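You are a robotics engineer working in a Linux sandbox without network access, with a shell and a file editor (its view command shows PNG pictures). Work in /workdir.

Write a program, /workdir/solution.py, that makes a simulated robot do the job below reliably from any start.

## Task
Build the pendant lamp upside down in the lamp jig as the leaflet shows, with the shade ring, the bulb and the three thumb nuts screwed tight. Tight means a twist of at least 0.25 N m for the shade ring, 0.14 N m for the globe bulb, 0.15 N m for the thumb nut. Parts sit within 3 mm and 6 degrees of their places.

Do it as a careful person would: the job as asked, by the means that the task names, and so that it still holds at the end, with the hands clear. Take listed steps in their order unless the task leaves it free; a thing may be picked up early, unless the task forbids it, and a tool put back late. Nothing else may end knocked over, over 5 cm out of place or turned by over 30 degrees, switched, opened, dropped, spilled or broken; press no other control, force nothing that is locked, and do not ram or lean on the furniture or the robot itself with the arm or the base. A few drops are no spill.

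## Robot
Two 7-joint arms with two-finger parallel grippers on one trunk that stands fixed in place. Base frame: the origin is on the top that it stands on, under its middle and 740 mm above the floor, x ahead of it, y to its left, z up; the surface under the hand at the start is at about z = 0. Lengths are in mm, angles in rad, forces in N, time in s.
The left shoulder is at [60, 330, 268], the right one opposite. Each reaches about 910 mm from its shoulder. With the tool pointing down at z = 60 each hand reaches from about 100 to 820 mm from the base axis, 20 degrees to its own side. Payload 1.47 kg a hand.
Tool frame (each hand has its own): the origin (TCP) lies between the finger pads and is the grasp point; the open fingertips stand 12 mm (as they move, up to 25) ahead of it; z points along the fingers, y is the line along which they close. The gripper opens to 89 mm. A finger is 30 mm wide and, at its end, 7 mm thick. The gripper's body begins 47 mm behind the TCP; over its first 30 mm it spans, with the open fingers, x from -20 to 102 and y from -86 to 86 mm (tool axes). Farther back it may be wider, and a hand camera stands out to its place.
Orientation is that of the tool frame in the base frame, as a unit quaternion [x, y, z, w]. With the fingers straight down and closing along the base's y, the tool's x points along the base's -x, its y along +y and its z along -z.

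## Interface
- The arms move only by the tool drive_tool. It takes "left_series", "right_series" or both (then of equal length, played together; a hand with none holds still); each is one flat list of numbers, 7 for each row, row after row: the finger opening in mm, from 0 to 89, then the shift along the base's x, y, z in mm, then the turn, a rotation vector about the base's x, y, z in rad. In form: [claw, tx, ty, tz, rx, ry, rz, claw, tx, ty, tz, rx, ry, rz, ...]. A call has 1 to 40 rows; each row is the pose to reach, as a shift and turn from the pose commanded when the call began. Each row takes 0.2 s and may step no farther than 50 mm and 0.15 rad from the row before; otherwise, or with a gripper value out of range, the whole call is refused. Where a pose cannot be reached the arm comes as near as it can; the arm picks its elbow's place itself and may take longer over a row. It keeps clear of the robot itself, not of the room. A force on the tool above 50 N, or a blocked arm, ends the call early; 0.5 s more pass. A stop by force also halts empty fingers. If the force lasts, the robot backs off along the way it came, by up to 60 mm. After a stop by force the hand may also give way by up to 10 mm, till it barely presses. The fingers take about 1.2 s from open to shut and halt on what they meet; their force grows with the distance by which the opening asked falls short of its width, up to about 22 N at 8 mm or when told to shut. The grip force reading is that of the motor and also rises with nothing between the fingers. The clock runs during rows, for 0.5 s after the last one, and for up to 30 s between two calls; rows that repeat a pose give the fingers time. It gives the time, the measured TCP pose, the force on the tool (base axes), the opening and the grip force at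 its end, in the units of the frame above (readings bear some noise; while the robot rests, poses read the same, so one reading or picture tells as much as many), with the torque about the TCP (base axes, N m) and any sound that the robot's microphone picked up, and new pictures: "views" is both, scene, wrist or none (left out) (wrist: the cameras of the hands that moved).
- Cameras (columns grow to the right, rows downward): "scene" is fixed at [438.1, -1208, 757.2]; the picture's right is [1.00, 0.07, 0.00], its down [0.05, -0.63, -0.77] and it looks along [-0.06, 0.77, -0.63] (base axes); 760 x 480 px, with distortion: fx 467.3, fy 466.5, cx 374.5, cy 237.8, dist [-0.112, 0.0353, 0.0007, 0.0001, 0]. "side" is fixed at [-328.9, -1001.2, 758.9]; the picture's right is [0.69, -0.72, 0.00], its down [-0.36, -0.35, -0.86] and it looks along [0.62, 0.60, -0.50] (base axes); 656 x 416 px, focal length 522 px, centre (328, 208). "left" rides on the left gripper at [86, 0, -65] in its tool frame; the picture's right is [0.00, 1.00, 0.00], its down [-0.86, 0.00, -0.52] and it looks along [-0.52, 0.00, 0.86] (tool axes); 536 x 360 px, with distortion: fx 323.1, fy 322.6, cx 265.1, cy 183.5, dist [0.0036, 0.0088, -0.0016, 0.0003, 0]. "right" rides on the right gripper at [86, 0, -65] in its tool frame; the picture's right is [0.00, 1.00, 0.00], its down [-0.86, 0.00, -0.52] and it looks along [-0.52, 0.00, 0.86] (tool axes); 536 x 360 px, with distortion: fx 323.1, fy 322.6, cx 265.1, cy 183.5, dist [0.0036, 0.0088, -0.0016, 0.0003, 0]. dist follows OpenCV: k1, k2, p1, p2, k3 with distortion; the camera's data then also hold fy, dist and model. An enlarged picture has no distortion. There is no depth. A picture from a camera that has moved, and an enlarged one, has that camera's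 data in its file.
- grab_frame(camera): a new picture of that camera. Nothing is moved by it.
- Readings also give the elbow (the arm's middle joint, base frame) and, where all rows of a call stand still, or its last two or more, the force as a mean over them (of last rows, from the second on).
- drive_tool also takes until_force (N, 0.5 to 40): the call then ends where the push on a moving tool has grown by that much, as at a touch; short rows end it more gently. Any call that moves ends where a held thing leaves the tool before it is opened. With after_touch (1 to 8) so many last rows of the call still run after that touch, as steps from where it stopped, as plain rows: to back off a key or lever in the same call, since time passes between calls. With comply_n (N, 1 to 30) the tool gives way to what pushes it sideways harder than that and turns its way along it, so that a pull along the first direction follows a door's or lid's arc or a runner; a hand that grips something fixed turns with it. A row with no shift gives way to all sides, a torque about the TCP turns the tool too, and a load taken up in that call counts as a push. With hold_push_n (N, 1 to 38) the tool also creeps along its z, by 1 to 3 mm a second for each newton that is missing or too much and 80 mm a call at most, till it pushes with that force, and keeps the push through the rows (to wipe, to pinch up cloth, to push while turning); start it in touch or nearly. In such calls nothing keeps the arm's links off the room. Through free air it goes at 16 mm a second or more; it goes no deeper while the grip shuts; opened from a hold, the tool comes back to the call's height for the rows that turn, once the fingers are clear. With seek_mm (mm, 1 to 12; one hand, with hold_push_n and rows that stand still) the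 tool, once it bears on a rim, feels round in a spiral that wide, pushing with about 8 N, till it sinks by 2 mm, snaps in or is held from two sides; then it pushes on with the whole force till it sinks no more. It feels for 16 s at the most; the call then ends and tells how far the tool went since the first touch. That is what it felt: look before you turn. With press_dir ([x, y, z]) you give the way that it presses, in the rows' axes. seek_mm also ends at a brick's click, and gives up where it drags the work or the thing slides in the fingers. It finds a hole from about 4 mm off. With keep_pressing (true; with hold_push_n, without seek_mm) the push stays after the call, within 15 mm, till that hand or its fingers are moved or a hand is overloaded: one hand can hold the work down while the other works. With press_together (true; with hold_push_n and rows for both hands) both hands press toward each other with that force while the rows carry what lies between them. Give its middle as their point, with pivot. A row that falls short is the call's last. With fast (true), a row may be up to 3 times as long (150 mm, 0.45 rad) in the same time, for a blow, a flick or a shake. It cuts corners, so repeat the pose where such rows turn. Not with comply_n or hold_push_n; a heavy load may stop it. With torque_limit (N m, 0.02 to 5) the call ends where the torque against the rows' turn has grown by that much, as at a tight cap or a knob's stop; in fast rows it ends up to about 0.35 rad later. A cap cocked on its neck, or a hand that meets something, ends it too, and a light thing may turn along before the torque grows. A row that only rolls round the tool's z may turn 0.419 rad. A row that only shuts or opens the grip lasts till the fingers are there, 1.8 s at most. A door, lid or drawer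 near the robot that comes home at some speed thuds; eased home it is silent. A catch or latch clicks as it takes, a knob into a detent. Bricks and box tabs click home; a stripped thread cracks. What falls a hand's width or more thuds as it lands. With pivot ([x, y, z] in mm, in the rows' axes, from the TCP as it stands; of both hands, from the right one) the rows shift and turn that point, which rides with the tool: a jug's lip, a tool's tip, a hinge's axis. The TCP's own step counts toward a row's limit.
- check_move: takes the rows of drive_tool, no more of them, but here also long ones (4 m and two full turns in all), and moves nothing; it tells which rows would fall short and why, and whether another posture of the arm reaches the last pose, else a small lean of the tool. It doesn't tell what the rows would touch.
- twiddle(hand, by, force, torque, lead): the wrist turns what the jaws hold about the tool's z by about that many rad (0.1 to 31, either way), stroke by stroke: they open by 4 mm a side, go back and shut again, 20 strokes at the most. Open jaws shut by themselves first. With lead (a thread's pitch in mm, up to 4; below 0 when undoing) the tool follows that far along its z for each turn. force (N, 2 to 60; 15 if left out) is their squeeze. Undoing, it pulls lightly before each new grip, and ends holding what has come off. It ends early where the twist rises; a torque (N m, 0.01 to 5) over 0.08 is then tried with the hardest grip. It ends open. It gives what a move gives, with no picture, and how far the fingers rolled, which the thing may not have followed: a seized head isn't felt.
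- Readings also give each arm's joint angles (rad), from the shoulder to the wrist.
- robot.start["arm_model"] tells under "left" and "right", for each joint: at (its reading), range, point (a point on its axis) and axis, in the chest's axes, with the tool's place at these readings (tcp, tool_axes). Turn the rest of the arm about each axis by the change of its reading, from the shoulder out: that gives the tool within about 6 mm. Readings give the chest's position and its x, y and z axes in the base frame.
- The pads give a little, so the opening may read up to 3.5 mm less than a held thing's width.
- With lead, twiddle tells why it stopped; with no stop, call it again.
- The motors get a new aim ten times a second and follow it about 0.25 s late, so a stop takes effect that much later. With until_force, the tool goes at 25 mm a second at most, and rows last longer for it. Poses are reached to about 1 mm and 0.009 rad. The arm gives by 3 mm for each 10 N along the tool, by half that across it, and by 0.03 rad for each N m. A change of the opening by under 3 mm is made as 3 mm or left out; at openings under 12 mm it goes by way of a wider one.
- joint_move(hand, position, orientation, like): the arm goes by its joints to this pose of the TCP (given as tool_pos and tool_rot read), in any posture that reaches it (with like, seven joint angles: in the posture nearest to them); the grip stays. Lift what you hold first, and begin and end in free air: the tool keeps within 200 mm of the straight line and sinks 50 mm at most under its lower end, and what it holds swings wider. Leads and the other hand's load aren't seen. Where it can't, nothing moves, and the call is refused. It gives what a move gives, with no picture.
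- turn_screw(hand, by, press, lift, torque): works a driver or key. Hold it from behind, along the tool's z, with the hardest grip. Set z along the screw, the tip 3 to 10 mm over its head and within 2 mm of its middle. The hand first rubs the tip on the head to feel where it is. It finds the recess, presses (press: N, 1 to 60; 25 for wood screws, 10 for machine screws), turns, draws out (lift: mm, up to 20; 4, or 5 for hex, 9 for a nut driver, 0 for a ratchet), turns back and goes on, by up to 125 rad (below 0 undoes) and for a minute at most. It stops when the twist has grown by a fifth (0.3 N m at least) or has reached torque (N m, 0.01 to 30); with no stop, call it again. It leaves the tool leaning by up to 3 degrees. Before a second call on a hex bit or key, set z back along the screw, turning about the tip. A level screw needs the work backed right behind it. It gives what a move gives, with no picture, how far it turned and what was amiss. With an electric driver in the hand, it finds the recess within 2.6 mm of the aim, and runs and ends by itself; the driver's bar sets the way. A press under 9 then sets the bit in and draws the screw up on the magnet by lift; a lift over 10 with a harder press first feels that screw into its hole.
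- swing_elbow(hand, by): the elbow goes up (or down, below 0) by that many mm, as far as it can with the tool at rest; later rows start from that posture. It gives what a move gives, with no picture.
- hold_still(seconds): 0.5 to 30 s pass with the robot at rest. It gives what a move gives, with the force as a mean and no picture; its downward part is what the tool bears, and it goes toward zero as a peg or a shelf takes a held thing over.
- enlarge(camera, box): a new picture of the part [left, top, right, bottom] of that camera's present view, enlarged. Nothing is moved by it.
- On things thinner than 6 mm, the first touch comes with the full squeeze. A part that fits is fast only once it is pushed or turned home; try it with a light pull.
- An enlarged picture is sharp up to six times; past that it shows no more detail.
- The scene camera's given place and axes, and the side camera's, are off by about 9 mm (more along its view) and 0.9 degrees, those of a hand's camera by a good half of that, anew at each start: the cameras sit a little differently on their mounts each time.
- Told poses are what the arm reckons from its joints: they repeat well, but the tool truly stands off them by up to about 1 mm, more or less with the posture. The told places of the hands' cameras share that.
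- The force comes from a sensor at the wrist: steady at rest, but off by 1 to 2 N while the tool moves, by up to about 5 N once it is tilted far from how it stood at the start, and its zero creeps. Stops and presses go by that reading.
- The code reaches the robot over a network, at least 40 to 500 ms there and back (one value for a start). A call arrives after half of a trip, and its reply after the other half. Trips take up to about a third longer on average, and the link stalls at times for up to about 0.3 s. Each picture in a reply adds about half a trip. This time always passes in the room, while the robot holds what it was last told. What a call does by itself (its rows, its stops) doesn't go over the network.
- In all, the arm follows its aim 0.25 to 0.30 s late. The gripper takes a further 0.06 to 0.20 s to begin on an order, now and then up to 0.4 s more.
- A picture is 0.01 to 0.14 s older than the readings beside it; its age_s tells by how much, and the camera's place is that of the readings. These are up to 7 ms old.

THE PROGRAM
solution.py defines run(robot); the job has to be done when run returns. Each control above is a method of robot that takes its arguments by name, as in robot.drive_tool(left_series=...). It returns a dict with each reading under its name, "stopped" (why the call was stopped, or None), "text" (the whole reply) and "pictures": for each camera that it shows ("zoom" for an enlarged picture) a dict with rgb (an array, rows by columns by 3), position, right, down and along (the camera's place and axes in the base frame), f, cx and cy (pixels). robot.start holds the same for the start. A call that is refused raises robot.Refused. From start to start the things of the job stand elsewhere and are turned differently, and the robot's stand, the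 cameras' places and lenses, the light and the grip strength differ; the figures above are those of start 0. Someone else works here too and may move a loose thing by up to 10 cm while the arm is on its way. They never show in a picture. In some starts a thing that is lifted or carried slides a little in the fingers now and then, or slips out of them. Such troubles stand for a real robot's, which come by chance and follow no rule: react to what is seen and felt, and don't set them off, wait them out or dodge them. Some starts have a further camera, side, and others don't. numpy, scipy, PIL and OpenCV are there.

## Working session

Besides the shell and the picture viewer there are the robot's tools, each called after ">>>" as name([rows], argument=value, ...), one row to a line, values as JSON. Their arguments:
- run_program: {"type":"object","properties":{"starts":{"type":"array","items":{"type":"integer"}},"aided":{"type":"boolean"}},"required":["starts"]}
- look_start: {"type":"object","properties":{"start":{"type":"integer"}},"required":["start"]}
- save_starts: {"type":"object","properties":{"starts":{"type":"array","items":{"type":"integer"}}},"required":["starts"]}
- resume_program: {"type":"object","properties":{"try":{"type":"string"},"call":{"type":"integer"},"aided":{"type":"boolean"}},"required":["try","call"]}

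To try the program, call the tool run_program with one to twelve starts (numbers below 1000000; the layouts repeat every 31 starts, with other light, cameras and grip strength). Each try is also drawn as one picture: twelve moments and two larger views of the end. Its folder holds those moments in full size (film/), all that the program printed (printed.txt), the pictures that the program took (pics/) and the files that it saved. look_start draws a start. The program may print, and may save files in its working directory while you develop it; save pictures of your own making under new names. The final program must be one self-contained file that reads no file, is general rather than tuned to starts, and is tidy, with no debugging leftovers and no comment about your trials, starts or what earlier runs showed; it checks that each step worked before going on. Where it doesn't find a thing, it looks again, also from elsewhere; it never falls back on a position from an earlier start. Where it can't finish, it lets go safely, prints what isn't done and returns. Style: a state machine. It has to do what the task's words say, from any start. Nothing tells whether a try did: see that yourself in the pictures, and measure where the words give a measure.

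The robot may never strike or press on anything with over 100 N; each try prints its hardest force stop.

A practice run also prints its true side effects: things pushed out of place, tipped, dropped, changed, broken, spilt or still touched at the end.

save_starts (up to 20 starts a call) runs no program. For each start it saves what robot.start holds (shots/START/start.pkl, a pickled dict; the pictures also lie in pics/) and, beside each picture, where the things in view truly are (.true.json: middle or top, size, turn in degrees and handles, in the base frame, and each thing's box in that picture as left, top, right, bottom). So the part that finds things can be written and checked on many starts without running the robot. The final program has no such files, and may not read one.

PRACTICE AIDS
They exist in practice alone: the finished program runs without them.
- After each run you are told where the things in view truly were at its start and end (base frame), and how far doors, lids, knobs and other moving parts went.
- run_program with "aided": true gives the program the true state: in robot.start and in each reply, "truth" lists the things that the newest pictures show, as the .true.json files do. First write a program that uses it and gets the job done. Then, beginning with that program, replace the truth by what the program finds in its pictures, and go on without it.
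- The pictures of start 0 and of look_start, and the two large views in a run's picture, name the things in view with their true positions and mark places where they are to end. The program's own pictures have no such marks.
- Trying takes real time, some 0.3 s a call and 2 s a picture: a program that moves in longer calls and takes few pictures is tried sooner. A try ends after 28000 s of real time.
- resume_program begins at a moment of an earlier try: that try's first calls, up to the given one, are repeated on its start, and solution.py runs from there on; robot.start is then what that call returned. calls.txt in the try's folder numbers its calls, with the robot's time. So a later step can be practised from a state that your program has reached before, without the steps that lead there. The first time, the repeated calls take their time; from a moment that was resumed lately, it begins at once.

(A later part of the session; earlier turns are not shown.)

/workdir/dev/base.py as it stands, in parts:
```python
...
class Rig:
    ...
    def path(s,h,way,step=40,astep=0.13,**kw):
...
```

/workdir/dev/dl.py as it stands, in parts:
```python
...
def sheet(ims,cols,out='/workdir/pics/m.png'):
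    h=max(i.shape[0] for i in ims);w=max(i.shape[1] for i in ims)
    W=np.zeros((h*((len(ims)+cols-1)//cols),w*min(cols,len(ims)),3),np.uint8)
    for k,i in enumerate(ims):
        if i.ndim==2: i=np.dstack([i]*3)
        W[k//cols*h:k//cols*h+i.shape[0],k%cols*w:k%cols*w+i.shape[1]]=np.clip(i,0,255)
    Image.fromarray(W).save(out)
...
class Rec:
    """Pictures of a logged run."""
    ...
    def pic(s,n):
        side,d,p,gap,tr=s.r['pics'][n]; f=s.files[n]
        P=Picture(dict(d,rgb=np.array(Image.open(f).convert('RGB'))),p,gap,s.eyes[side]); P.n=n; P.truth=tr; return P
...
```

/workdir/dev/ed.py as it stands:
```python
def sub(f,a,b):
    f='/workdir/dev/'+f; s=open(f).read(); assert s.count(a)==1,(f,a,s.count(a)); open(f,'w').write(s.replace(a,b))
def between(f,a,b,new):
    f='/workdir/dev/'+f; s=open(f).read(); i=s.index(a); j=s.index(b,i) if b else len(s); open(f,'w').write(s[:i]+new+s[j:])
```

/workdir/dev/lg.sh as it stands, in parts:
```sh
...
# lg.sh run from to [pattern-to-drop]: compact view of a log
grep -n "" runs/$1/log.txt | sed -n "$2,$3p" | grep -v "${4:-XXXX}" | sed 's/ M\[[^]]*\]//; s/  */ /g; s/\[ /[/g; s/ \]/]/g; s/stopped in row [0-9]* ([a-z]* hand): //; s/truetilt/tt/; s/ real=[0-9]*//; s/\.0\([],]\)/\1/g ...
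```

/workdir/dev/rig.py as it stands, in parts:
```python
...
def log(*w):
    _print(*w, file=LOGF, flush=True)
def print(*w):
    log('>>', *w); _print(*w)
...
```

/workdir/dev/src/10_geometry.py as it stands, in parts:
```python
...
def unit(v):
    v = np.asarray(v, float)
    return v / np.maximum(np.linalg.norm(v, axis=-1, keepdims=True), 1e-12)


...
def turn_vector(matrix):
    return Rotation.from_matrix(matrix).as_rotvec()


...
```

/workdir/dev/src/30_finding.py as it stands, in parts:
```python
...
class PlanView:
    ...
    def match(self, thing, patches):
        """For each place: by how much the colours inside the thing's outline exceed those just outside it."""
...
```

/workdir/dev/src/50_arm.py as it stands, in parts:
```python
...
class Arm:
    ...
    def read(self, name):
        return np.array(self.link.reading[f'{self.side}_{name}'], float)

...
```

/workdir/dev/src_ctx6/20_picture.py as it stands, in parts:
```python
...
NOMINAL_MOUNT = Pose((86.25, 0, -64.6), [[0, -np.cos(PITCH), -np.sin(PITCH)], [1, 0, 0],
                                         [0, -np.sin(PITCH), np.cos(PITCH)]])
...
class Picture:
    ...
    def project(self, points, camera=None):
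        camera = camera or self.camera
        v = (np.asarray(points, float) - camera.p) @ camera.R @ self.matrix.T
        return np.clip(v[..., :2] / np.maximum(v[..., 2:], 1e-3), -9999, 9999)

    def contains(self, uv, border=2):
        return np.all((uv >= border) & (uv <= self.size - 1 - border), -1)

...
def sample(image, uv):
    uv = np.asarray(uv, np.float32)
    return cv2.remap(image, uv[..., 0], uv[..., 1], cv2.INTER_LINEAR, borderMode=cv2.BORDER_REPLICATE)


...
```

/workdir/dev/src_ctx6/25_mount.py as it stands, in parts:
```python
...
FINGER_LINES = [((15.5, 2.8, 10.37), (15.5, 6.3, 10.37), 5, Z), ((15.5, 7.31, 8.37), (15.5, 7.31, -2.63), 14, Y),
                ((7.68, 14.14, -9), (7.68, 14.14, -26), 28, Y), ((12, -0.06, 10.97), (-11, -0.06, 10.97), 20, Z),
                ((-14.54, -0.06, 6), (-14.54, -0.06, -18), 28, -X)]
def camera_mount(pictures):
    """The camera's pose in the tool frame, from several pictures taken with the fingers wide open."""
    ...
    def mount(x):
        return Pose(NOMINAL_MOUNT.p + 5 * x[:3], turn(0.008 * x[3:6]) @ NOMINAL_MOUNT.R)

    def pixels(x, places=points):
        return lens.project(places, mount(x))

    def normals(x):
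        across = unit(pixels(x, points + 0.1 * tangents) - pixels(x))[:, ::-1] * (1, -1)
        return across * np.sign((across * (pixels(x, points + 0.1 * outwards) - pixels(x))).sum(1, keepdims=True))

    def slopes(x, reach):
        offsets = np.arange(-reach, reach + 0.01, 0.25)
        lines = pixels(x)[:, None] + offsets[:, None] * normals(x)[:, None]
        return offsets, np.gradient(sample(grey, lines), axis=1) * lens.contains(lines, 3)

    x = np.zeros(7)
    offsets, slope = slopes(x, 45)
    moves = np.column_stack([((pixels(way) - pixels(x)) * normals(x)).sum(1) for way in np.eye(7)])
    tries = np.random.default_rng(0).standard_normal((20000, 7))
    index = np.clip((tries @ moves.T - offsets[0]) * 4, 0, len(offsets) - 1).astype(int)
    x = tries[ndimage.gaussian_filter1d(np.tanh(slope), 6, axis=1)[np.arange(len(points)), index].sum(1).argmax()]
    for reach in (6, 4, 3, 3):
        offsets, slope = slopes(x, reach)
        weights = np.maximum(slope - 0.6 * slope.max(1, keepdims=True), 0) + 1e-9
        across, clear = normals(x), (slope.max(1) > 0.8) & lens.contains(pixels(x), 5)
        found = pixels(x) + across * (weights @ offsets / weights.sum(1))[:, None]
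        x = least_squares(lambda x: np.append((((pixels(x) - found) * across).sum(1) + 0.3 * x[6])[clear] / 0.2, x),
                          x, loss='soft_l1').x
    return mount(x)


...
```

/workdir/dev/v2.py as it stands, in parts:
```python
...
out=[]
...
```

View /workdir/pics/m.png

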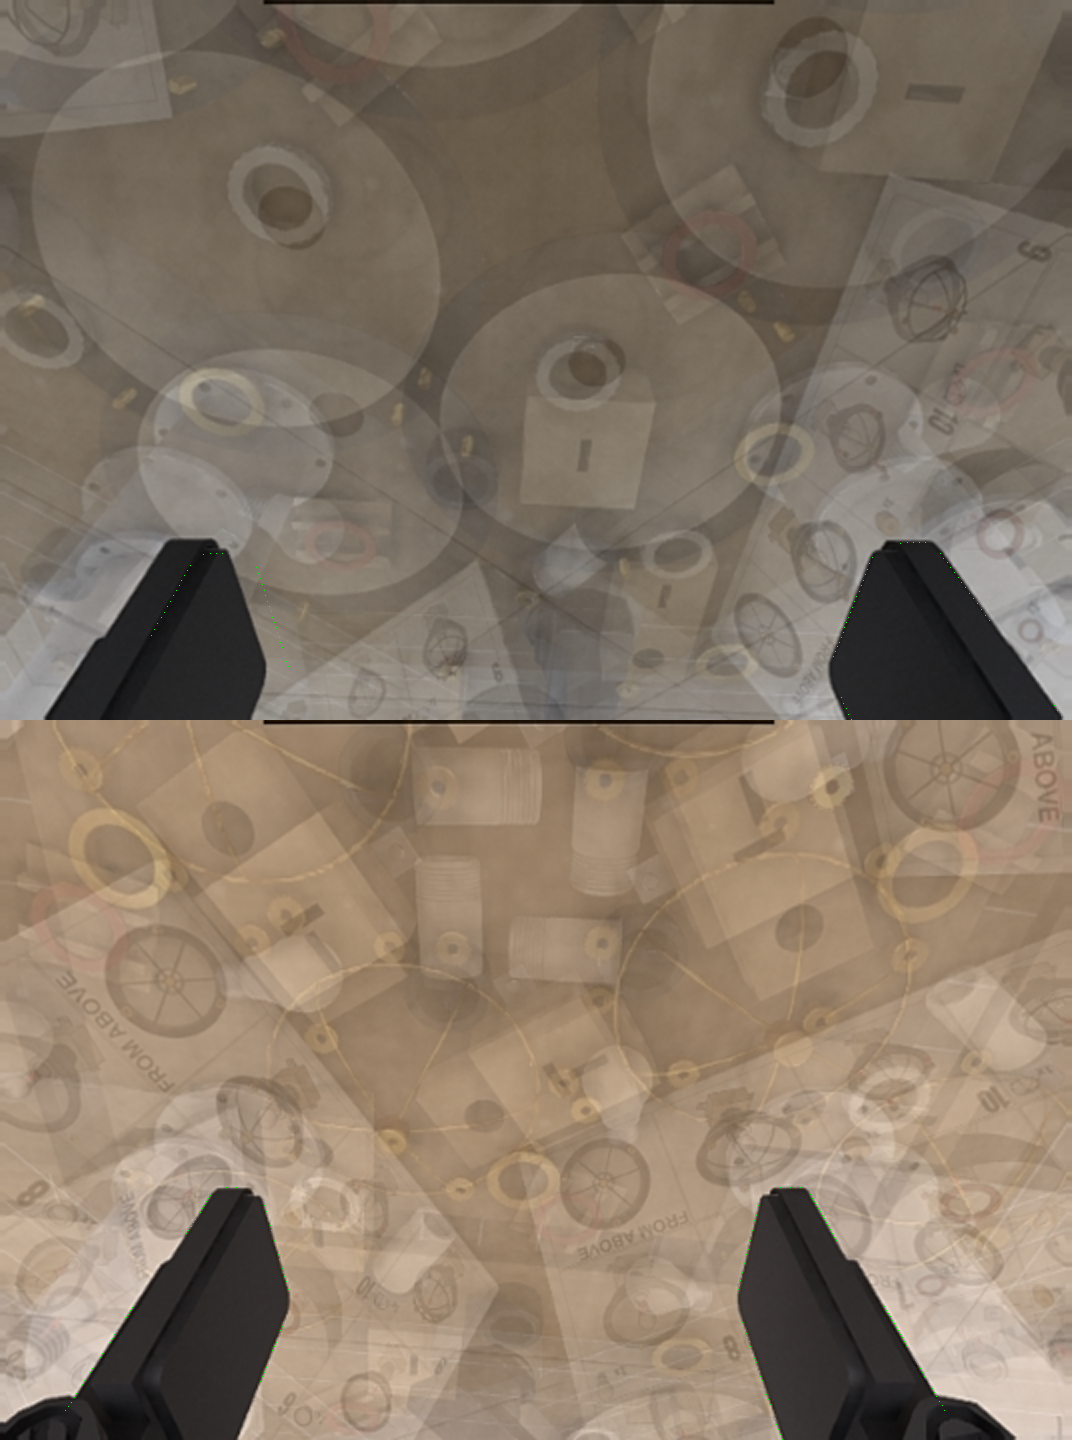

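```bash
cd /workdir/dev; cp src/25_mount.py /tmp/25_old.py; cat > /tmp/e.py <<'E'
exec(open('/workdir/dev/ed.py').read())
between('src/25_mount.py','    x = np.zeros(7)\n','    return mount(x)\n','''    def match(x, found, clear):
        across = normals(x)
        return least_squares(lambda x: np.append((((pixels(x) - found) * across).sum(1) + 0.3 * x[6])[clear] / 0.2, x),
                             x, loss='soft_l1').x

    x, shifts = np.zeros(7), np.array(list(product(range(-40, 41), repeat=2)))
    for _ in range(2):
        offsets, slope = slopes(x, 57)
        index = ((shifts @ normals(x).T - offsets[0]) * 4).astype(int)
        scores = ndimage.gaussian_filter1d(np.tanh(slope), 6, axis=1)[np.arange(len(points)), index]
        best = [shifts[finger.sum(1).argmax()] for finger in np.hsplit(scores, 2)]
        x = match(x, pixels(x) + np.repeat(best, len(points) // 2, 0), slice(None))
    for reach in (6, 4, 3, 3):
        offsets, slope = slopes(x, reach)
        weights = np.maximum(slope - 0.6 * slope.max(1, keepdims=True), 0) + 1e-9
        found = pixels(x) + normals(x) * (weights @ offsets / weights.sum(1))[:, None]
        x = match(x, found, (slope.max(1) > 0.8) & lens.contains(pixels(x), 5))
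''')
E
cat ed.py; python3 /tmp/e.py; tail -32 src/25_mount.py
cat > c2.py <<'E'
exec(open('/workdir/dev/dl.py').read())
def resid(P,m):
    lens=P[0]; grey=cv2.GaussianBlur(np.mean([p.rgb.mean(2) for p in P],0).astype(np.float32),(0,0),0.7); out=[]
    for side in (1,-1):
        ds=[]
        for a,b,c,o in FINGER_LINES:
            line=(np.linspace(a,b,c)+Y*lens.opening/2)*(1,side,1); uv=lens.project(line,m); al=unit(uv[-1]-uv[0]); ac=al[::-1]*(1,-1)
            ac=ac*np.sign(ac@(lens.project(line[:1]+0.1*o*(1,side,1),m)-uv[0])[0]); off=np.arange(-4,4.01,.25)
            s=np.gradient(sample(grey,uv[:,None]+off[:,None]*ac),axis=1); ok=lens.contains(uv,6); ds+=list(np.abs(off[s.argmax(1)])[ok])
        out.append(np.mean(ds))
    return np.round(out,2)
for d in sorted(glob.glob('/workdir/runs/0[23]*_start*')):
    if not os.path.exists(d+'/rec.pkl'): continue
    try: R=Rec(os.path.basename(d))
    except Exception as e: print(d,e); continue
    for h in ('right','left'):
        ns=[n for n,v in R.r['pics'].items() if v[0]==h and v[3]>85][:8]
        if len(ns)<4 or h not in R.eyes: continue
        P=[R.pic(n) for n in ns]; old=R.eyes[h].mount; t=time.time(); m=camera_mount(P)
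        print(os.path.basename(d),h[0],(m.p-NOMINAL_MOUNT.p).round(1),np.degrees(turn_vector(m.R@NOMINAL_MOUNT.R.T)).round(1),'diff',np.linalg.norm(m.p-old.p).round(1),resid(P,old),resid(P,m),round(time.time()-t,1),flush=True)
E
python3 c2.py > /tmp/c2.txt; wc -l /tmp/c2.txt; awk '{print}' /tmp/c2.txt | cut -c1-130 | tail -70
```

```text
def sub(f,a,b):
    f='/workdir/dev/'+f; s=open(f).read(); assert s.count(a)==1,(f,a,s.count(a)); open(f,'w').write(s.replace(a,b))
def between(f,a,b,new):
    f='/workdir/dev/'+f; s=open(f).read(); i=s.index(a); j=s.index(b,i) if b else len(s); open(f,'w').write(s[:i]+new+s[j:])
        lines = pixels(x)[:, None] + offsets[:, None] * normals(x)[:, None]
        return offsets, np.gradient(sample(grey, lines), axis=1) * lens.contains(lines, 3)

    def match(x, found, clear):
        across = normals(x)
        return least_squares(lambda x: np.append((((pixels(x) - found) * across).sum(1) + 0.3 * x[6])[clear] / 0.2, x),
                             x, loss='soft_l1').x

    x, shifts = np.zeros(7), np.array(list(product(range(-40, 41), repeat=2)))
    for _ in range(2):
        offsets, slope = slopes(x, 57)
        index = ((shifts @ normals(x).T - offsets[0]) * 4).astype(int)
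        scores = ndimage.gaussian_filter1d(np.tanh(slope), 6, axis=1)[np.arange(len(points)), index]
        best = [shifts[finger.sum(1).argmax()] for finger in np.hsplit(scores, 2)]
        x = match(x, pixels(x) + np.repeat(best, len(points) // 2, 0), slice(None))
    for reach in (6, 4, 3, 3):
        offsets, slope = slopes(x, reach)
        weights = np.maximum(slope - 0.6 * slope.max(1, keepdims=True), 0) + 1e-9
        found = pixels(x) + normals(x) * (weights @ offsets / weights.sum(1))[:, None]
        x = match(x, found, (slope.max(1) > 0.8) & lens.contains(pixels(x), 5))
    return mount(x)


class Eye:
    """What is known of a hand's camera."""

    def __init__(self):
        self.mount, self.table = NOMINAL_MOUNT, None

    def calibrate(self, pictures):
        self.mount = camera_mount(pictures)
        self.table = np.median(np.vstack([p.tones[p.unhidden > 0][::11] for p in pictures]), 0)
58 /tmp/c2.txt
029_start0 r [  3.2  -0.9 -10.9] [-0.3 -0.4 -0.6] diff 2.0 [0.36 0.33] [1.09 0.34] 0.3
029_start0 l [ 1.5 -2.6 -3.8] [-0.4  0.4 -0.3] diff 0.0 [0.17 0.21] [0.15 0.21] 0.3
029_start10 r [1.1 2.7 0.8] [-0.   0.1  0.1] diff 0.0 [0.25 0.19] [0.29 0.18] 0.2
029_start10 l [ 0.1  4.9 -6.9] [-0.4 -0.3  0. ] diff 0.0 [0.41 0.4 ] [0.43 0.42] 0.2
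029_start17 r [-0.9 -1.9 -4.8] [ 0.2 -0.1 -0.1] diff 0.0 [0.19 0.16] [0.17 0.15] 0.2
029_start17 l [ 4.5 -7.7 -4. ] [-0.4 -0.  -0.1] diff 0.0 [0.18 0.31] [0.18 0.29] 0.2
029_start2 r [-0.7 -1.3  9.4] [-0.2 -0.1  0.2] diff 0.0 [0.38 0.38] [0.4  0.36] 0.3
029_start2 l [2.8 3.7 6.4] [-0.1 -0.3 -0.2] diff 0.0 [0.29 0.21] [0.3 0.2] 0.2
029_start9 r [-6.3 -3.9 10.9] [ 0.1 -0.2  0.2] diff 0.0 [0.22 0.29] [0.24 0.32] 0.2
029_start9 l [-2.2 -4.5  0.3] [-0.1 -0.1 -0.4] diff 0.0 [0.14 0.23] [0.14 0.24] 0.2
030_start0 r [ 4.4 -3.6 -7.3] [-0.2 -1.6 -1.9] diff 6.6 [0.36 0.3 ] [1.63 0.41] 0.2
030_start0 l [ 1.5 -2.6 -3.7] [-0.4  0.3 -0.3] diff 0.0 [0.16 0.22] [0.16 0.2 ] 0.2
030_start10 r [1.1 2.7 0.8] [-0.   0.1  0.1] diff 0.0 [0.24 0.19] [0.25 0.19] 0.1
030_start10 l [ 0.1  4.8 -6.9] [-0.5 -0.3  0. ] diff 0.0 [0.42 0.44] [0.42 0.45] 0.2
030_start13 r [0.8 3.1 2.5] [0.1 0.1 0.2] diff 0.0 [0.35 0.37] [0.33 0.35] 0.1
030_start13 l [ 1.4 -1.7 -2.1] [-0.3  0.4 -0.4] diff 0.0 [0.24 0.23] [0.2  0.23] 0.1
030_start15 r [ 3.3  0.7 -1.8] [0.3 0.  0.1] diff 0.0 [0.19 0.21] [0.19 0.2 ] 0.2
030_start15 l [-2.6 -0.2  0. ] [ 0.3 -0.6 -0. ] diff 0.0 [0.23 0.28] [0.24 0.26] 0.4
030_start17 r [-0.9 -1.9 -4.8] [ 0.2 -0.1 -0.1] diff 0.0 [0.19 0.17] [0.18 0.17] 0.3
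030_start17 l [ 4.5 -7.6 -4. ] [-0.4 -0.  -0. ] diff 0.0 [0.22 0.32] [0.2  0.31] 0.2
030_start19 r [ 3.1  2.2 -6. ] [-0.  -0.3  0.1] diff 0.0 [0.27 0.24] [0.27 0.22] 0.3
030_start19 l [-4.7  2.  -2.6] [-0.5 -0.1 -0.1] diff 0.0 [0.16 0.2 ] [0.16 0.23] 0.2
030_start2 r [-0.7 -1.3  9.4] [-0.2 -0.1  0.2] diff 0.0 [0.38 0.34] [0.39 0.35] 0.1
030_start2 l [2.9 3.6 6.4] [-0.1 -0.3 -0.3] diff 0.0 [0.27 0.22] [0.28 0.22] 0.3
030_start26 r [ 2.8  2.  -1.9] [-0.6 -0.6 -0.1] diff 0.0 [0.29 0.31] [0.27 0.32] 0.2
030_start26 l [-4.3 -0.6  3.5] [0.1 0.1 0.2] diff 0.0 [0.28 0.32] [0.26 0.27] 0.2
030_start4 r [-4.9  4.1 12.4] [ 0.1  0.7 -0.1] diff 5.1 [0.65 1.65] [0.37 0.22] 0.2
030_start4 l [ 3.7 -0.1 -0. ] [-0.5  0.3 -0.4] diff 0.0 [0.29 0.29] [0.29 0.29] 0.1
030_start5 r [ 1.3  6.5 -9.9] [0.1 0.5 0.5] diff 0.0 [0.26 0.19] [0.25 0.2 ] 0.1
030_start5 l [  4.6  -3.4 -11.7] [-0.1  0.3 -0. ] diff 0.0 [0.3  0.39] [0.3  0.36] 0.2
030_start8 r [ 3.   2.  -3.1] [-0.6 -0.3  0.4] diff 0.0 [0.29 0.24] [0.29 0.23] 0.2
030_start8 l [ 1.1  2.4 -2.3] [-0.1 -0.2  0.1] diff 0.0 [0.32 0.38] [0.35 0.37] 0.3
030_start9 r [-6.3 -3.8 10.9] [ 0.1 -0.2  0.2] diff 0.0 [0.22 0.27] [0.22 0.29] 0.2
030_start9 l [-2.2 -4.4  0.3] [-0.1 -0.1 -0.4] diff 0.0 [0.13 0.22] [0.13 0.21] 0.2
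034_start1 r [ 5.2 -4.3 -8.4] [ 0.1 -0.4 -0.2] diff 0.0 [0.53 0.51] [0.49 0.54] 0.3
034_start1 l [ 3.6  3.6 -6.5] [-0.1  0.8 -0.4] diff 0.0 [0.4  0.41] [0.4  0.38] 0.2
034_start11 r [ 2.2  0.1 -5.6] [0.2 0.1 0.2] diff 0.0 [0.31 0.27] [0.28 0.26] 0.2
034_start11 l [-5.8  6.1  4.8] [ 0.1 -0.3 -0.3] diff 0.0 [0.31 0.26] [0.29 0.22] 0.2
034_start12 r [-0.7  4.4 -4.3] [ 0.  -0.3  0.4] diff 0.0 [0.2  0.17] [0.22 0.16] 0.1
034_start12 l [-1.2 -2.9  1.9] [-0.4  0.1  0.1] diff 0.0 [0.2  0.22] [0.18 0.27] 0.2
034_start14 r [ 1.4 -1.3 10.9] [-0.3  0.3  0.5] diff 0.0 [0.54 0.46] [0.51 0.47] 0.2
034_start14 l [ 5.7 -0.2 -4.6] [-0.1 -0.2 -0.4] diff 0.0 [0.26 0.26] [0.27 0.26] 0.3
034_start16 r [ 0.9  1.9 -4.6] [-0.4 -0.1 -0.3] diff 0.0 [0.55 0.48] [0.55 0.49] 0.2
034_start16 l [-6.   1.3  2. ] [ 0.2 -0.3  0. ] diff 0.0 [0.28 0.24] [0.29 0.23] 0.3
034_start23 r [-5.3 -1.  10.6] [ 0.5 -0.5  0.1] diff 0.0 [0.24 0.21] [0.27 0.25] 0.2
034_start23 l [ 8.8 -0.8 -9.3] [-0.1  0.1  0.3] diff 0.0 [0.18 0.23] [0.21 0.24] 0.3
034_start24 r [ -1.   -1.1 -10.9] [ 0.2  0.2 -0.5] diff 0.1 [0.38 0.31] [0.39 0.33] 0.3
034_start24 l [-0.6  3.7  4.6] [-0.4 -0.2 -0. ] diff 0.0 [0.46 0.41] [0.44 0.41] 0.4
034_start25 r [  2.8   3.4 -12.7] [-0.1 -0.1  0. ] diff 0.0 [0.32 0.29] [0.34 0.3 ] 0.2
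034_start25 l [-5.9 -3.3 12.4] [-0.2 -0.  -0.3] diff 5.2 [1.11 1.74] [0.1  0.26] 0.2
034_start3 r [1.4 0.6 2.4] [-0.2 -0.1  0.3] diff 0.0 [0.28 0.28] [0.29 0.26] 0.2
034_start3 l [-1.1  5.1 -1.1] [0.3 0.2 0.4] diff 0.0 [0.19 0.18] [0.2  0.19] 0.2
034_start30 r [-4.4 -3.2  1.8] [-0.5 -0.4 -0.6] diff 0.0 [0.2 0.2] [0.17 0.21] 0.2
034_start30 l [3.3 0.1 4.2] [-0.4 -0.2 -0.3] diff 0.0 [0.29 0.39] [0.27 0.27] 0.2
034_start6 r [-6.2 -2.1  5.9] [-0.3 -0.2  0.2] diff 0.0 [0.18 0.22] [0.17 0.21] 0.3
034_start6 l [-0.6 -6.9  4.7] [-0.5 -0.1 -0.5] diff 0.0 [0.23 0.28] [0.23 0.29] 0.2
034_start7 r [ 0.1 -7.2  1.4] [ 0.2 -0.  -0. ] diff 0.0 [0.19 0.17] [0.18 0.17] 0.3
034_start7 l [-1.7  3.1 -0.5] [ 0.2  0.  -0.1] diff 0.0 [0.22 0.2 ] [0.2  0.21] 0.3
```

```bash
cd /workdir/dev; cat > c1.py <<'E'
exec(open('/workdir/dev/dl.py').read())
R=Rec('030_start0')
ims=[]
for h in ('right',):
    ns=[n for n,v in R.r['pics'].items() if v[0]==h and v[3]>85][:8]
    P=[R.pic(n) for n in ns]
    m=camera_mount(P)
    grey=np.mean([p.rgb.astype(float) for p in P],0)
    im=cv2.resize(np.clip(grey*1.2,0,255).astype(np.uint8),None,fx=2,fy=2,interpolation=cv2.INTER_CUBIC)
    for mm,col in ((m,(0,255,0)),(NOMINAL_MOUNT,(255,0,0))):
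      for side,(a,b,c,o) in product((1,-1),FINGER_LINES):
        line=(np.linspace(a,b,c)+Y*P[0].opening/2)*(1,side,1)
        for u,v in (P[0].project(line,mm)+0.5)*2-0.5: cv2.circle(im,(int(round(u)),int(round(v))),1,col,-1)
    ims.append(im[400:])
sheet(ims,1)
E
python3 c1.py
```

```text
(no output)
```

View /workdir/pics/m.png

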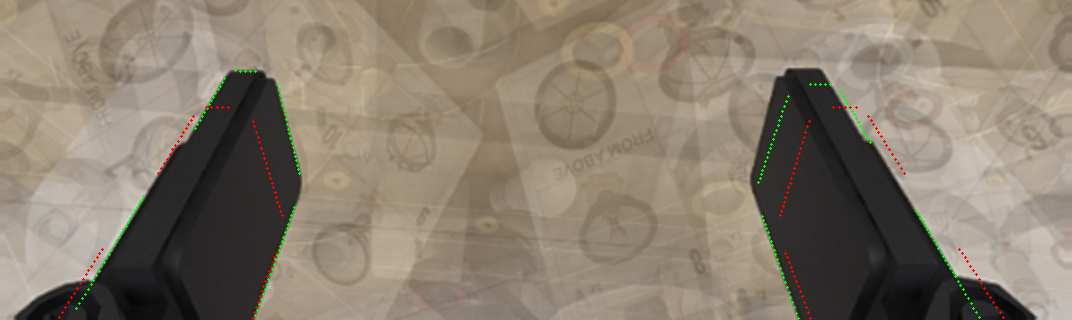

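```bash
cd /workdir/dev; cat > /tmp/e.py <<'E'
exec(open('/workdir/dev/ed.py').read())
sub('src/25_mount.py','''    for _ in range(2):
        offsets, slope = slopes(x, 57)
        index = ((shifts @ normals(x).T - offsets[0]) * 4).astype(int)
        scores = ndimage.gaussian_filter1d(np.tanh(slope), 6, axis=1)[np.arange(len(points)), index]
        best = [shifts[finger.sum(1).argmax()] for finger in np.hsplit(scores, 2)]
''','''    shares = np.hstack([np.full(count, 1 / count) for _, _, count, _ in FINGER_LINES])
    for blur in (12, 8, 6):
        offsets, slope = slopes(x, 57)
        index = ((shifts @ normals(x).T - offsets[0]) * 4).astype(int)
        scores = ndimage.gaussian_filter1d(np.tanh(slope / 2), blur, axis=1)[np.arange(len(points)), index]
        best = [shifts[(finger @ shares).argmax()] for finger in np.hsplit(scores, 2)]
''')
E
python3 /tmp/e.py
cat > c3.py <<'E'
exec(open('/workdir/dev/dl.py').read())
src=open('/workdir/dev/src/25_mount.py').read().replace('x, shifts = np.zeros(7),','x, shifts = X0.copy(),'); exec(src)
rng=np.random.default_rng(int(sys.argv[1])); bad=n=0
for d in sorted(glob.glob('/workdir/runs/03*_start*'))[int(sys.argv[1])::2]:
    if not os.path.exists(d+'/rec.pkl'): continue
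    R=Rec(os.path.basename(d))
    for h in ('right','left'):
        ns=[n for n,v in R.r['pics'].items() if v[0]==h and v[3]>85][:8]
        if len(ns)<4 or h not in R.eyes: continue
        P=[R.pic(n) for n in ns]; old=R.eyes[h].mount; X0=np.zeros(7); m=camera_mount(P); ds=[]
        for k in range(10):
            X0=np.r_[(m.p-NOMINAL_MOUNT.p)/5+rng.standard_normal(3)*(1.2,1.2,2.2),rng.standard_normal(3)*1.2,0]
            ds.append(np.linalg.norm(camera_mount(P).p-m.p))
        n+=10; bad+=sum(x>0.5 for x in ds)
        if max(ds)>0.5 or np.linalg.norm(m.p-old.p)>0.3: print(os.path.basename(d),h[0],np.linalg.norm(m.p-old.p).round(1),np.round(ds,1),flush=True)
print(bad,n)
E
python3 c3.py 0 & python3 c3.py 1; wait
```

```text
030_start0 l 0.0 [14.4 13.6  0.   0.   0.   0.   0.   0.   0.  16.9]
030_start15 r 0.0 [ 0.   0.   0.   0.   0.   0.  31.8  0.   0.   0. ]
030_start15 l 0.0 [ 0.   0.  26.5 18.7  0.   0.   0.   0.   0.   0. ]
030_start17 r 0.0 [ 0.  10.3  1.8 12.4 10.9  0.   0.  23.2 20.1  0. ]
030_start19 l 0.0 [0.  0.  0.  0.  3.8 0.  0.  0.  0.  0. ]
030_start26 r 0.0 [ 0.  17.1  0.   0.   0.   0.   0.1  0.   0.   0. ]
030_start2 r 0.0 [36.8  0.   0.   0.   0.   0.   0.   6.8  0.   0. ]
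030_start2 l 0.0 [37.9  0.   0.   0.   0.   0.   0.   0.  35.2  0. ]
030_start5 r 21.3 [ 9.7 21.3  3.5 21.3 21.3 21.9  3.9  8.9 29.2 32.6]
030_start4 r 5.1 [ 0.  10.7  0.   0.   0.   0.   0.   0.   0.   0. ]
030_start4 l 0.0 [ 0.   0.   0.   0.  12.6  0.   0.   0.  30.   0. ]
030_start8 r 0.0 [ 0.   0.   0.  20.8  0.   0.   0.   0.   0.   0. ]
030_start9 l 0.0 [ 0.   0.   0.   0.   0.  13.4  0.  29.7 76.4  0. ]
030_start8 l 0.0 [18.8  0.   0.   0.  16.3  0.   0.   0.   0.   0. ]
034_start11 r 0.0 [ 0.   0.   0.   0.  12.3  1.8  0.   0.   0.   0. ]
034_start1 r 18.9 [ 2.2 17.6 18.9 18.9 18.9 14.4 43.4 14.  16.7 18.2]
034_start11 l 0.0 [0.  0.  6.7 0.  0.  0.  0.  0.  0.  0. ]
034_start1 l 0.0 [ 0.   0.   0.   0.   0.   0.  20.1  0.   0.   0. ]
034_start14 r 0.0 [ 0.   0.   0.   7.   0.   0.   0.   0.  22.8  0. ]
034_start12 r 0.0 [ 0. 15.  0.  0.  0.  0.  0.  0.  0.  0.]
034_start12 l 0.0 [ 0.   0.   0.   0.   0.   0.8  0.  19.6 40.9  0. ]
034_start23 r 0.0 [ 0.   0.   6.8  0.   0.   0.   0.  20.4  0.   0. ]
034_start23 l 0.0 [ 0.   0.   0.   0.   0.   0.   0.  25.8  0.   0. ]
034_start16 l 0.0 [ 0.   0.   0.  20.8  3.9  0.   0.  16.6  0.   0. ]
034_start25 r 17.0 [17.   0.4 17.   5.4 25.9  3.   0.1 17.  17.  29. ]
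034_start24 r 0.0 [ 0.   0.  20.1  0.   0.   0.   0.   0.   0.   0. ]
034_start25 l 5.2 [ 0.  13.1 28.1  0.   0.  28.9  0.  36.1  0.   0. ]
034_start24 l 0.0 [ 0.   0.   0.   0.  11.6 16.1 12.4  0.   0.   0. ]
034_start30 r 0.0 [0.  0.  0.  0.  0.  0.  1.  0.  0.  0.6]
034_start3 r 0.0 [7.7 0.  0.  0.  0.  0.  0.  0.  5.4 0. ]
034_start30 l 0.0 [ 0.   0.  10.9 13.8 44.8 17.   0.   0.   0.   0. ]
034_start3 l 0.0 [57.9  0.   0.   0.   0.   0.  21.6  0.   0.   0. ]
034_start7 r 0.0 [ 0.   0.   0.   0.   0.   0.   0.   0.  39.6  0. ]
034_start6 r 0.0 [12.3  0.   0.   0.   0.   0.  24.4  0.   0.  21.9]
034_start7 l 0.0 [28.5  0.   0.   0.   0.   0.   0.   0.   0.   0. ]
46 240
034_start6 l 0.0 [ 0.  37.2  0.   0.   0.   0.   0.   0.   0.   0. ]
49 240
```

```bash
cd /workdir; grep -n "^[A-Z>]" runs/034_start1/log.txt | cut -c1-110 | head -150 | awk '{printf "%s | ", $0} NR%3==0{print ""}' | sed 's/ real=[0-9]* //g'
```

```text
1:SURVEY t=0 | 24:PLAN t=48.3 | 25:APPROACH t=48.3right socket spot=None | 
30:GRIP t=81.0 | 36:ALIGN t=93.1 | 38:>> ALIGN: the socket does not show in the grip | 
39:RECOVER t=93.1 | 41:SET_ASIDE t=94.4 | 55:>> Looking for the socket. | 
56:SEARCH t=117.2 | 71:PLAN t=134.5 | 72:APPROACH t=134.5right socket spot=None | 
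77:GRIP t=153.7 | 83:ALIGN t=163.4 | 95:INSERT t=171.7 | 
112:CHECK t=191.2 | 117:PLAN t=193.1 | 118:APPROACH t=193.1right sleeve spot=None | 
122:GRIP t=198.9 | 128:ALIGN t=208.8 | 136:INSERT t=214.6 | 
211:>> INSERT: the sleeve does not go on | 212:RECOVER t=297.1 | 215:ALIGN t=299.0 | 
222:INSERT t=301.4 | 250:CHECK t=333.7 | 255:PLAN t=334.8 | 
256:APPROACH t=334.8right collar spot=None | 260:GRIP t=339.9 | 266:ALIGN t=349.4 | 
273:INSERT t=352.4 | 286:CHECK t=367.4 | 290:PLAN t=367.4 | 
291:APPROACH t=367.4right washer spot=[260.   71.4   0. ] | 295:GRIP t=372.0 | 301:SET_ASIDE t=382.0 | 
310:PLAN t=394.3 | 311:APPROACH t=394.3right nut spot=[200.  -48.6   0. ] | 315:GRIP t=401.1 | 
321:SET_ASIDE t=411.1 | 330:PLAN t=423.5 | 331:APPROACH t=423.5left shade spot=None | 
337:GRIP t=434.6 | 343:ALIGN t=445.7 | 345:>> ALIGN: stopped in row 4 (left hand): the held thing left the tool; the commanded pose is now the measur | 
346:RECOVER t=455.4 | 349:>> Looking for the shade. | 350:SEARCH t=458.6 | 
358:PLAN t=472.2 | 359:APPROACH t=472.2left shade spot=None | 363:GRIP t=480.0 | 
369:ALIGN t=490.3 | 375:INSERT t=495.6 | 390:CHECK t=515.9 | 
395:PLAN t=518.5 | 396:APPROACH t=518.5left washer spot=None | 401:GRIP t=525.6 | 
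407:ALIGN t=535.6 | 417:INSERT t=544.0 | 428:CHECK t=555.8 | 
432:PLAN t=555.8 | 433:APPROACH t=555.8left ring spot=[ 180.  -148.6    0. ] | 437:PLAN t=559.2 | 
438:APPROACH t=559.2left ring spot=[ 180.  -148.6    0. ] | 442:GRIP t=565.0 | 448:SET_ASIDE t=574.8 | 
457:PLAN t=587.3 | 458:APPROACH t=587.3left ring spot=None | 462:GRIP t=590.2 | 
468:ALIGN t=600.1 | 477:INSERT t=606.8 | 490:CHECK t=619.7 | 
494:SCREW t=619.7 | 502:CHECK t=692.1 | 506:SCREW t=692.1 | 
513:CHECK t=723.3 | 517:SCREW t=723.3 | 524:CHECK t=743.1 | 
528:PLAN t=743.1 | 529:APPROACH t=743.1right bulb spot=[ 584.5 -488.6   12.1] | 534:GRIP t=750.4 | 
540:SET_ASIDE t=760.1 | 552:PLAN t=780.7 | 553:APPROACH t=780.7right bulb spot=None | 
560:GRIP t=789.4 | 566:ALIGN t=798.8 | 577:>> ALIGN: the right hand finds no way | 
578:RECOVER t=802.0 | 580:SET_ASIDE t=804.0 | 590:PLAN t=820.2 | 
591:APPROACH t=820.2right bulb spot=None | 595:GRIP t=823.0 | 601:ALIGN t=832.5 | 
612:>> ALIGN: the right hand finds no way | 613:RECOVER t=835.5 | 615:SET_ASIDE t=837.5 | 
626:PLAN t=855.3 | 627:APPROACH t=855.3right bulb spot=None | 631:GRIP t=858.2 | 
637:ALIGN t=868.4 | 648:>> ALIGN: the right hand finds no way | 649:RECOVER t=871.4 | 
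651:SET_ASIDE t=873.4 | 662:PLAN t=891.3 | 663:APPROACH t=891.3right bulb spot=None | 
667:GRIP t=893.9 | 673:ALIGN t=903.4 | 684:>> ALIGN: the right hand finds no way | 
685:RECOVER t=906.6 | 687:SET_ASIDE t=908.6 | 697:PLAN t=925.1 | 
698:APPROACH t=925.1right bulb spot=None | 702:GRIP t=927.9 | 708:ALIGN t=937.7 | 
719:>> ALIGN: the right hand finds no way | 720:FINISH t=940.7 | 721:SET_ASIDE t=940.7 | 
734:>> Not done: bulb, guard, nut, nut, nut. | 
```

```bash
cd /workdir/dev; cp /tmp/25_old.py src/25_mount.py; cat > /tmp/e.py <<'E'
exec(open('/workdir/dev/ed.py').read())
between('src/25_mount.py','    x = np.zeros(7)\n','    for reach in (6, 4, 3, 3):\n','''    x, random = np.zeros(7), np.random.default_rng(0)
    for blur, spread in ((10, 2.0), (7, 1.2), (5, 0.8), (3, 0.4), (2, 0.2)):
        moves = np.array([pixels(x + way) - pixels(x) for way in np.eye(7)])
        tries = spread * random.standard_normal((4000, 7)) * (1, 1, 1.5, 0.5, 0.5, 0.5, 0)
        uv, across = pixels(x) + np.tensordot(tries, moves, 1), blur * normals(x)
        shades = cv2.GaussianBlur(np.log(grey + 14), (0, 0), blur / 2)
        contrast = (sample(shades, uv + across) - sample(shades, uv - across)).sum(1)
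        x = x + tries[np.argsort(-contrast)[:8]].mean(0)
''')
sub('c3.py',"'x, shifts = np.zeros(7),','x, shifts = X0.copy(),'","'x, random = np.zeros(7),','x, random = X0.copy(),'")
E
python3 /tmp/e.py; python3 c3.py 0 & python3 c3.py 1; wait
```

```text
030_start4 r 5.1 [0. 0. 0. 0. 0. 0. 0. 0. 0. 0.]
034_start16 l 0.0 [0.  0.  0.  0.  0.  0.  4.6 0.  0.  0. ]
034_start25 l 5.2 [0. 0. 0. 0. 0. 0. 0. 0. 0. 0.]
1 240
0 240
```

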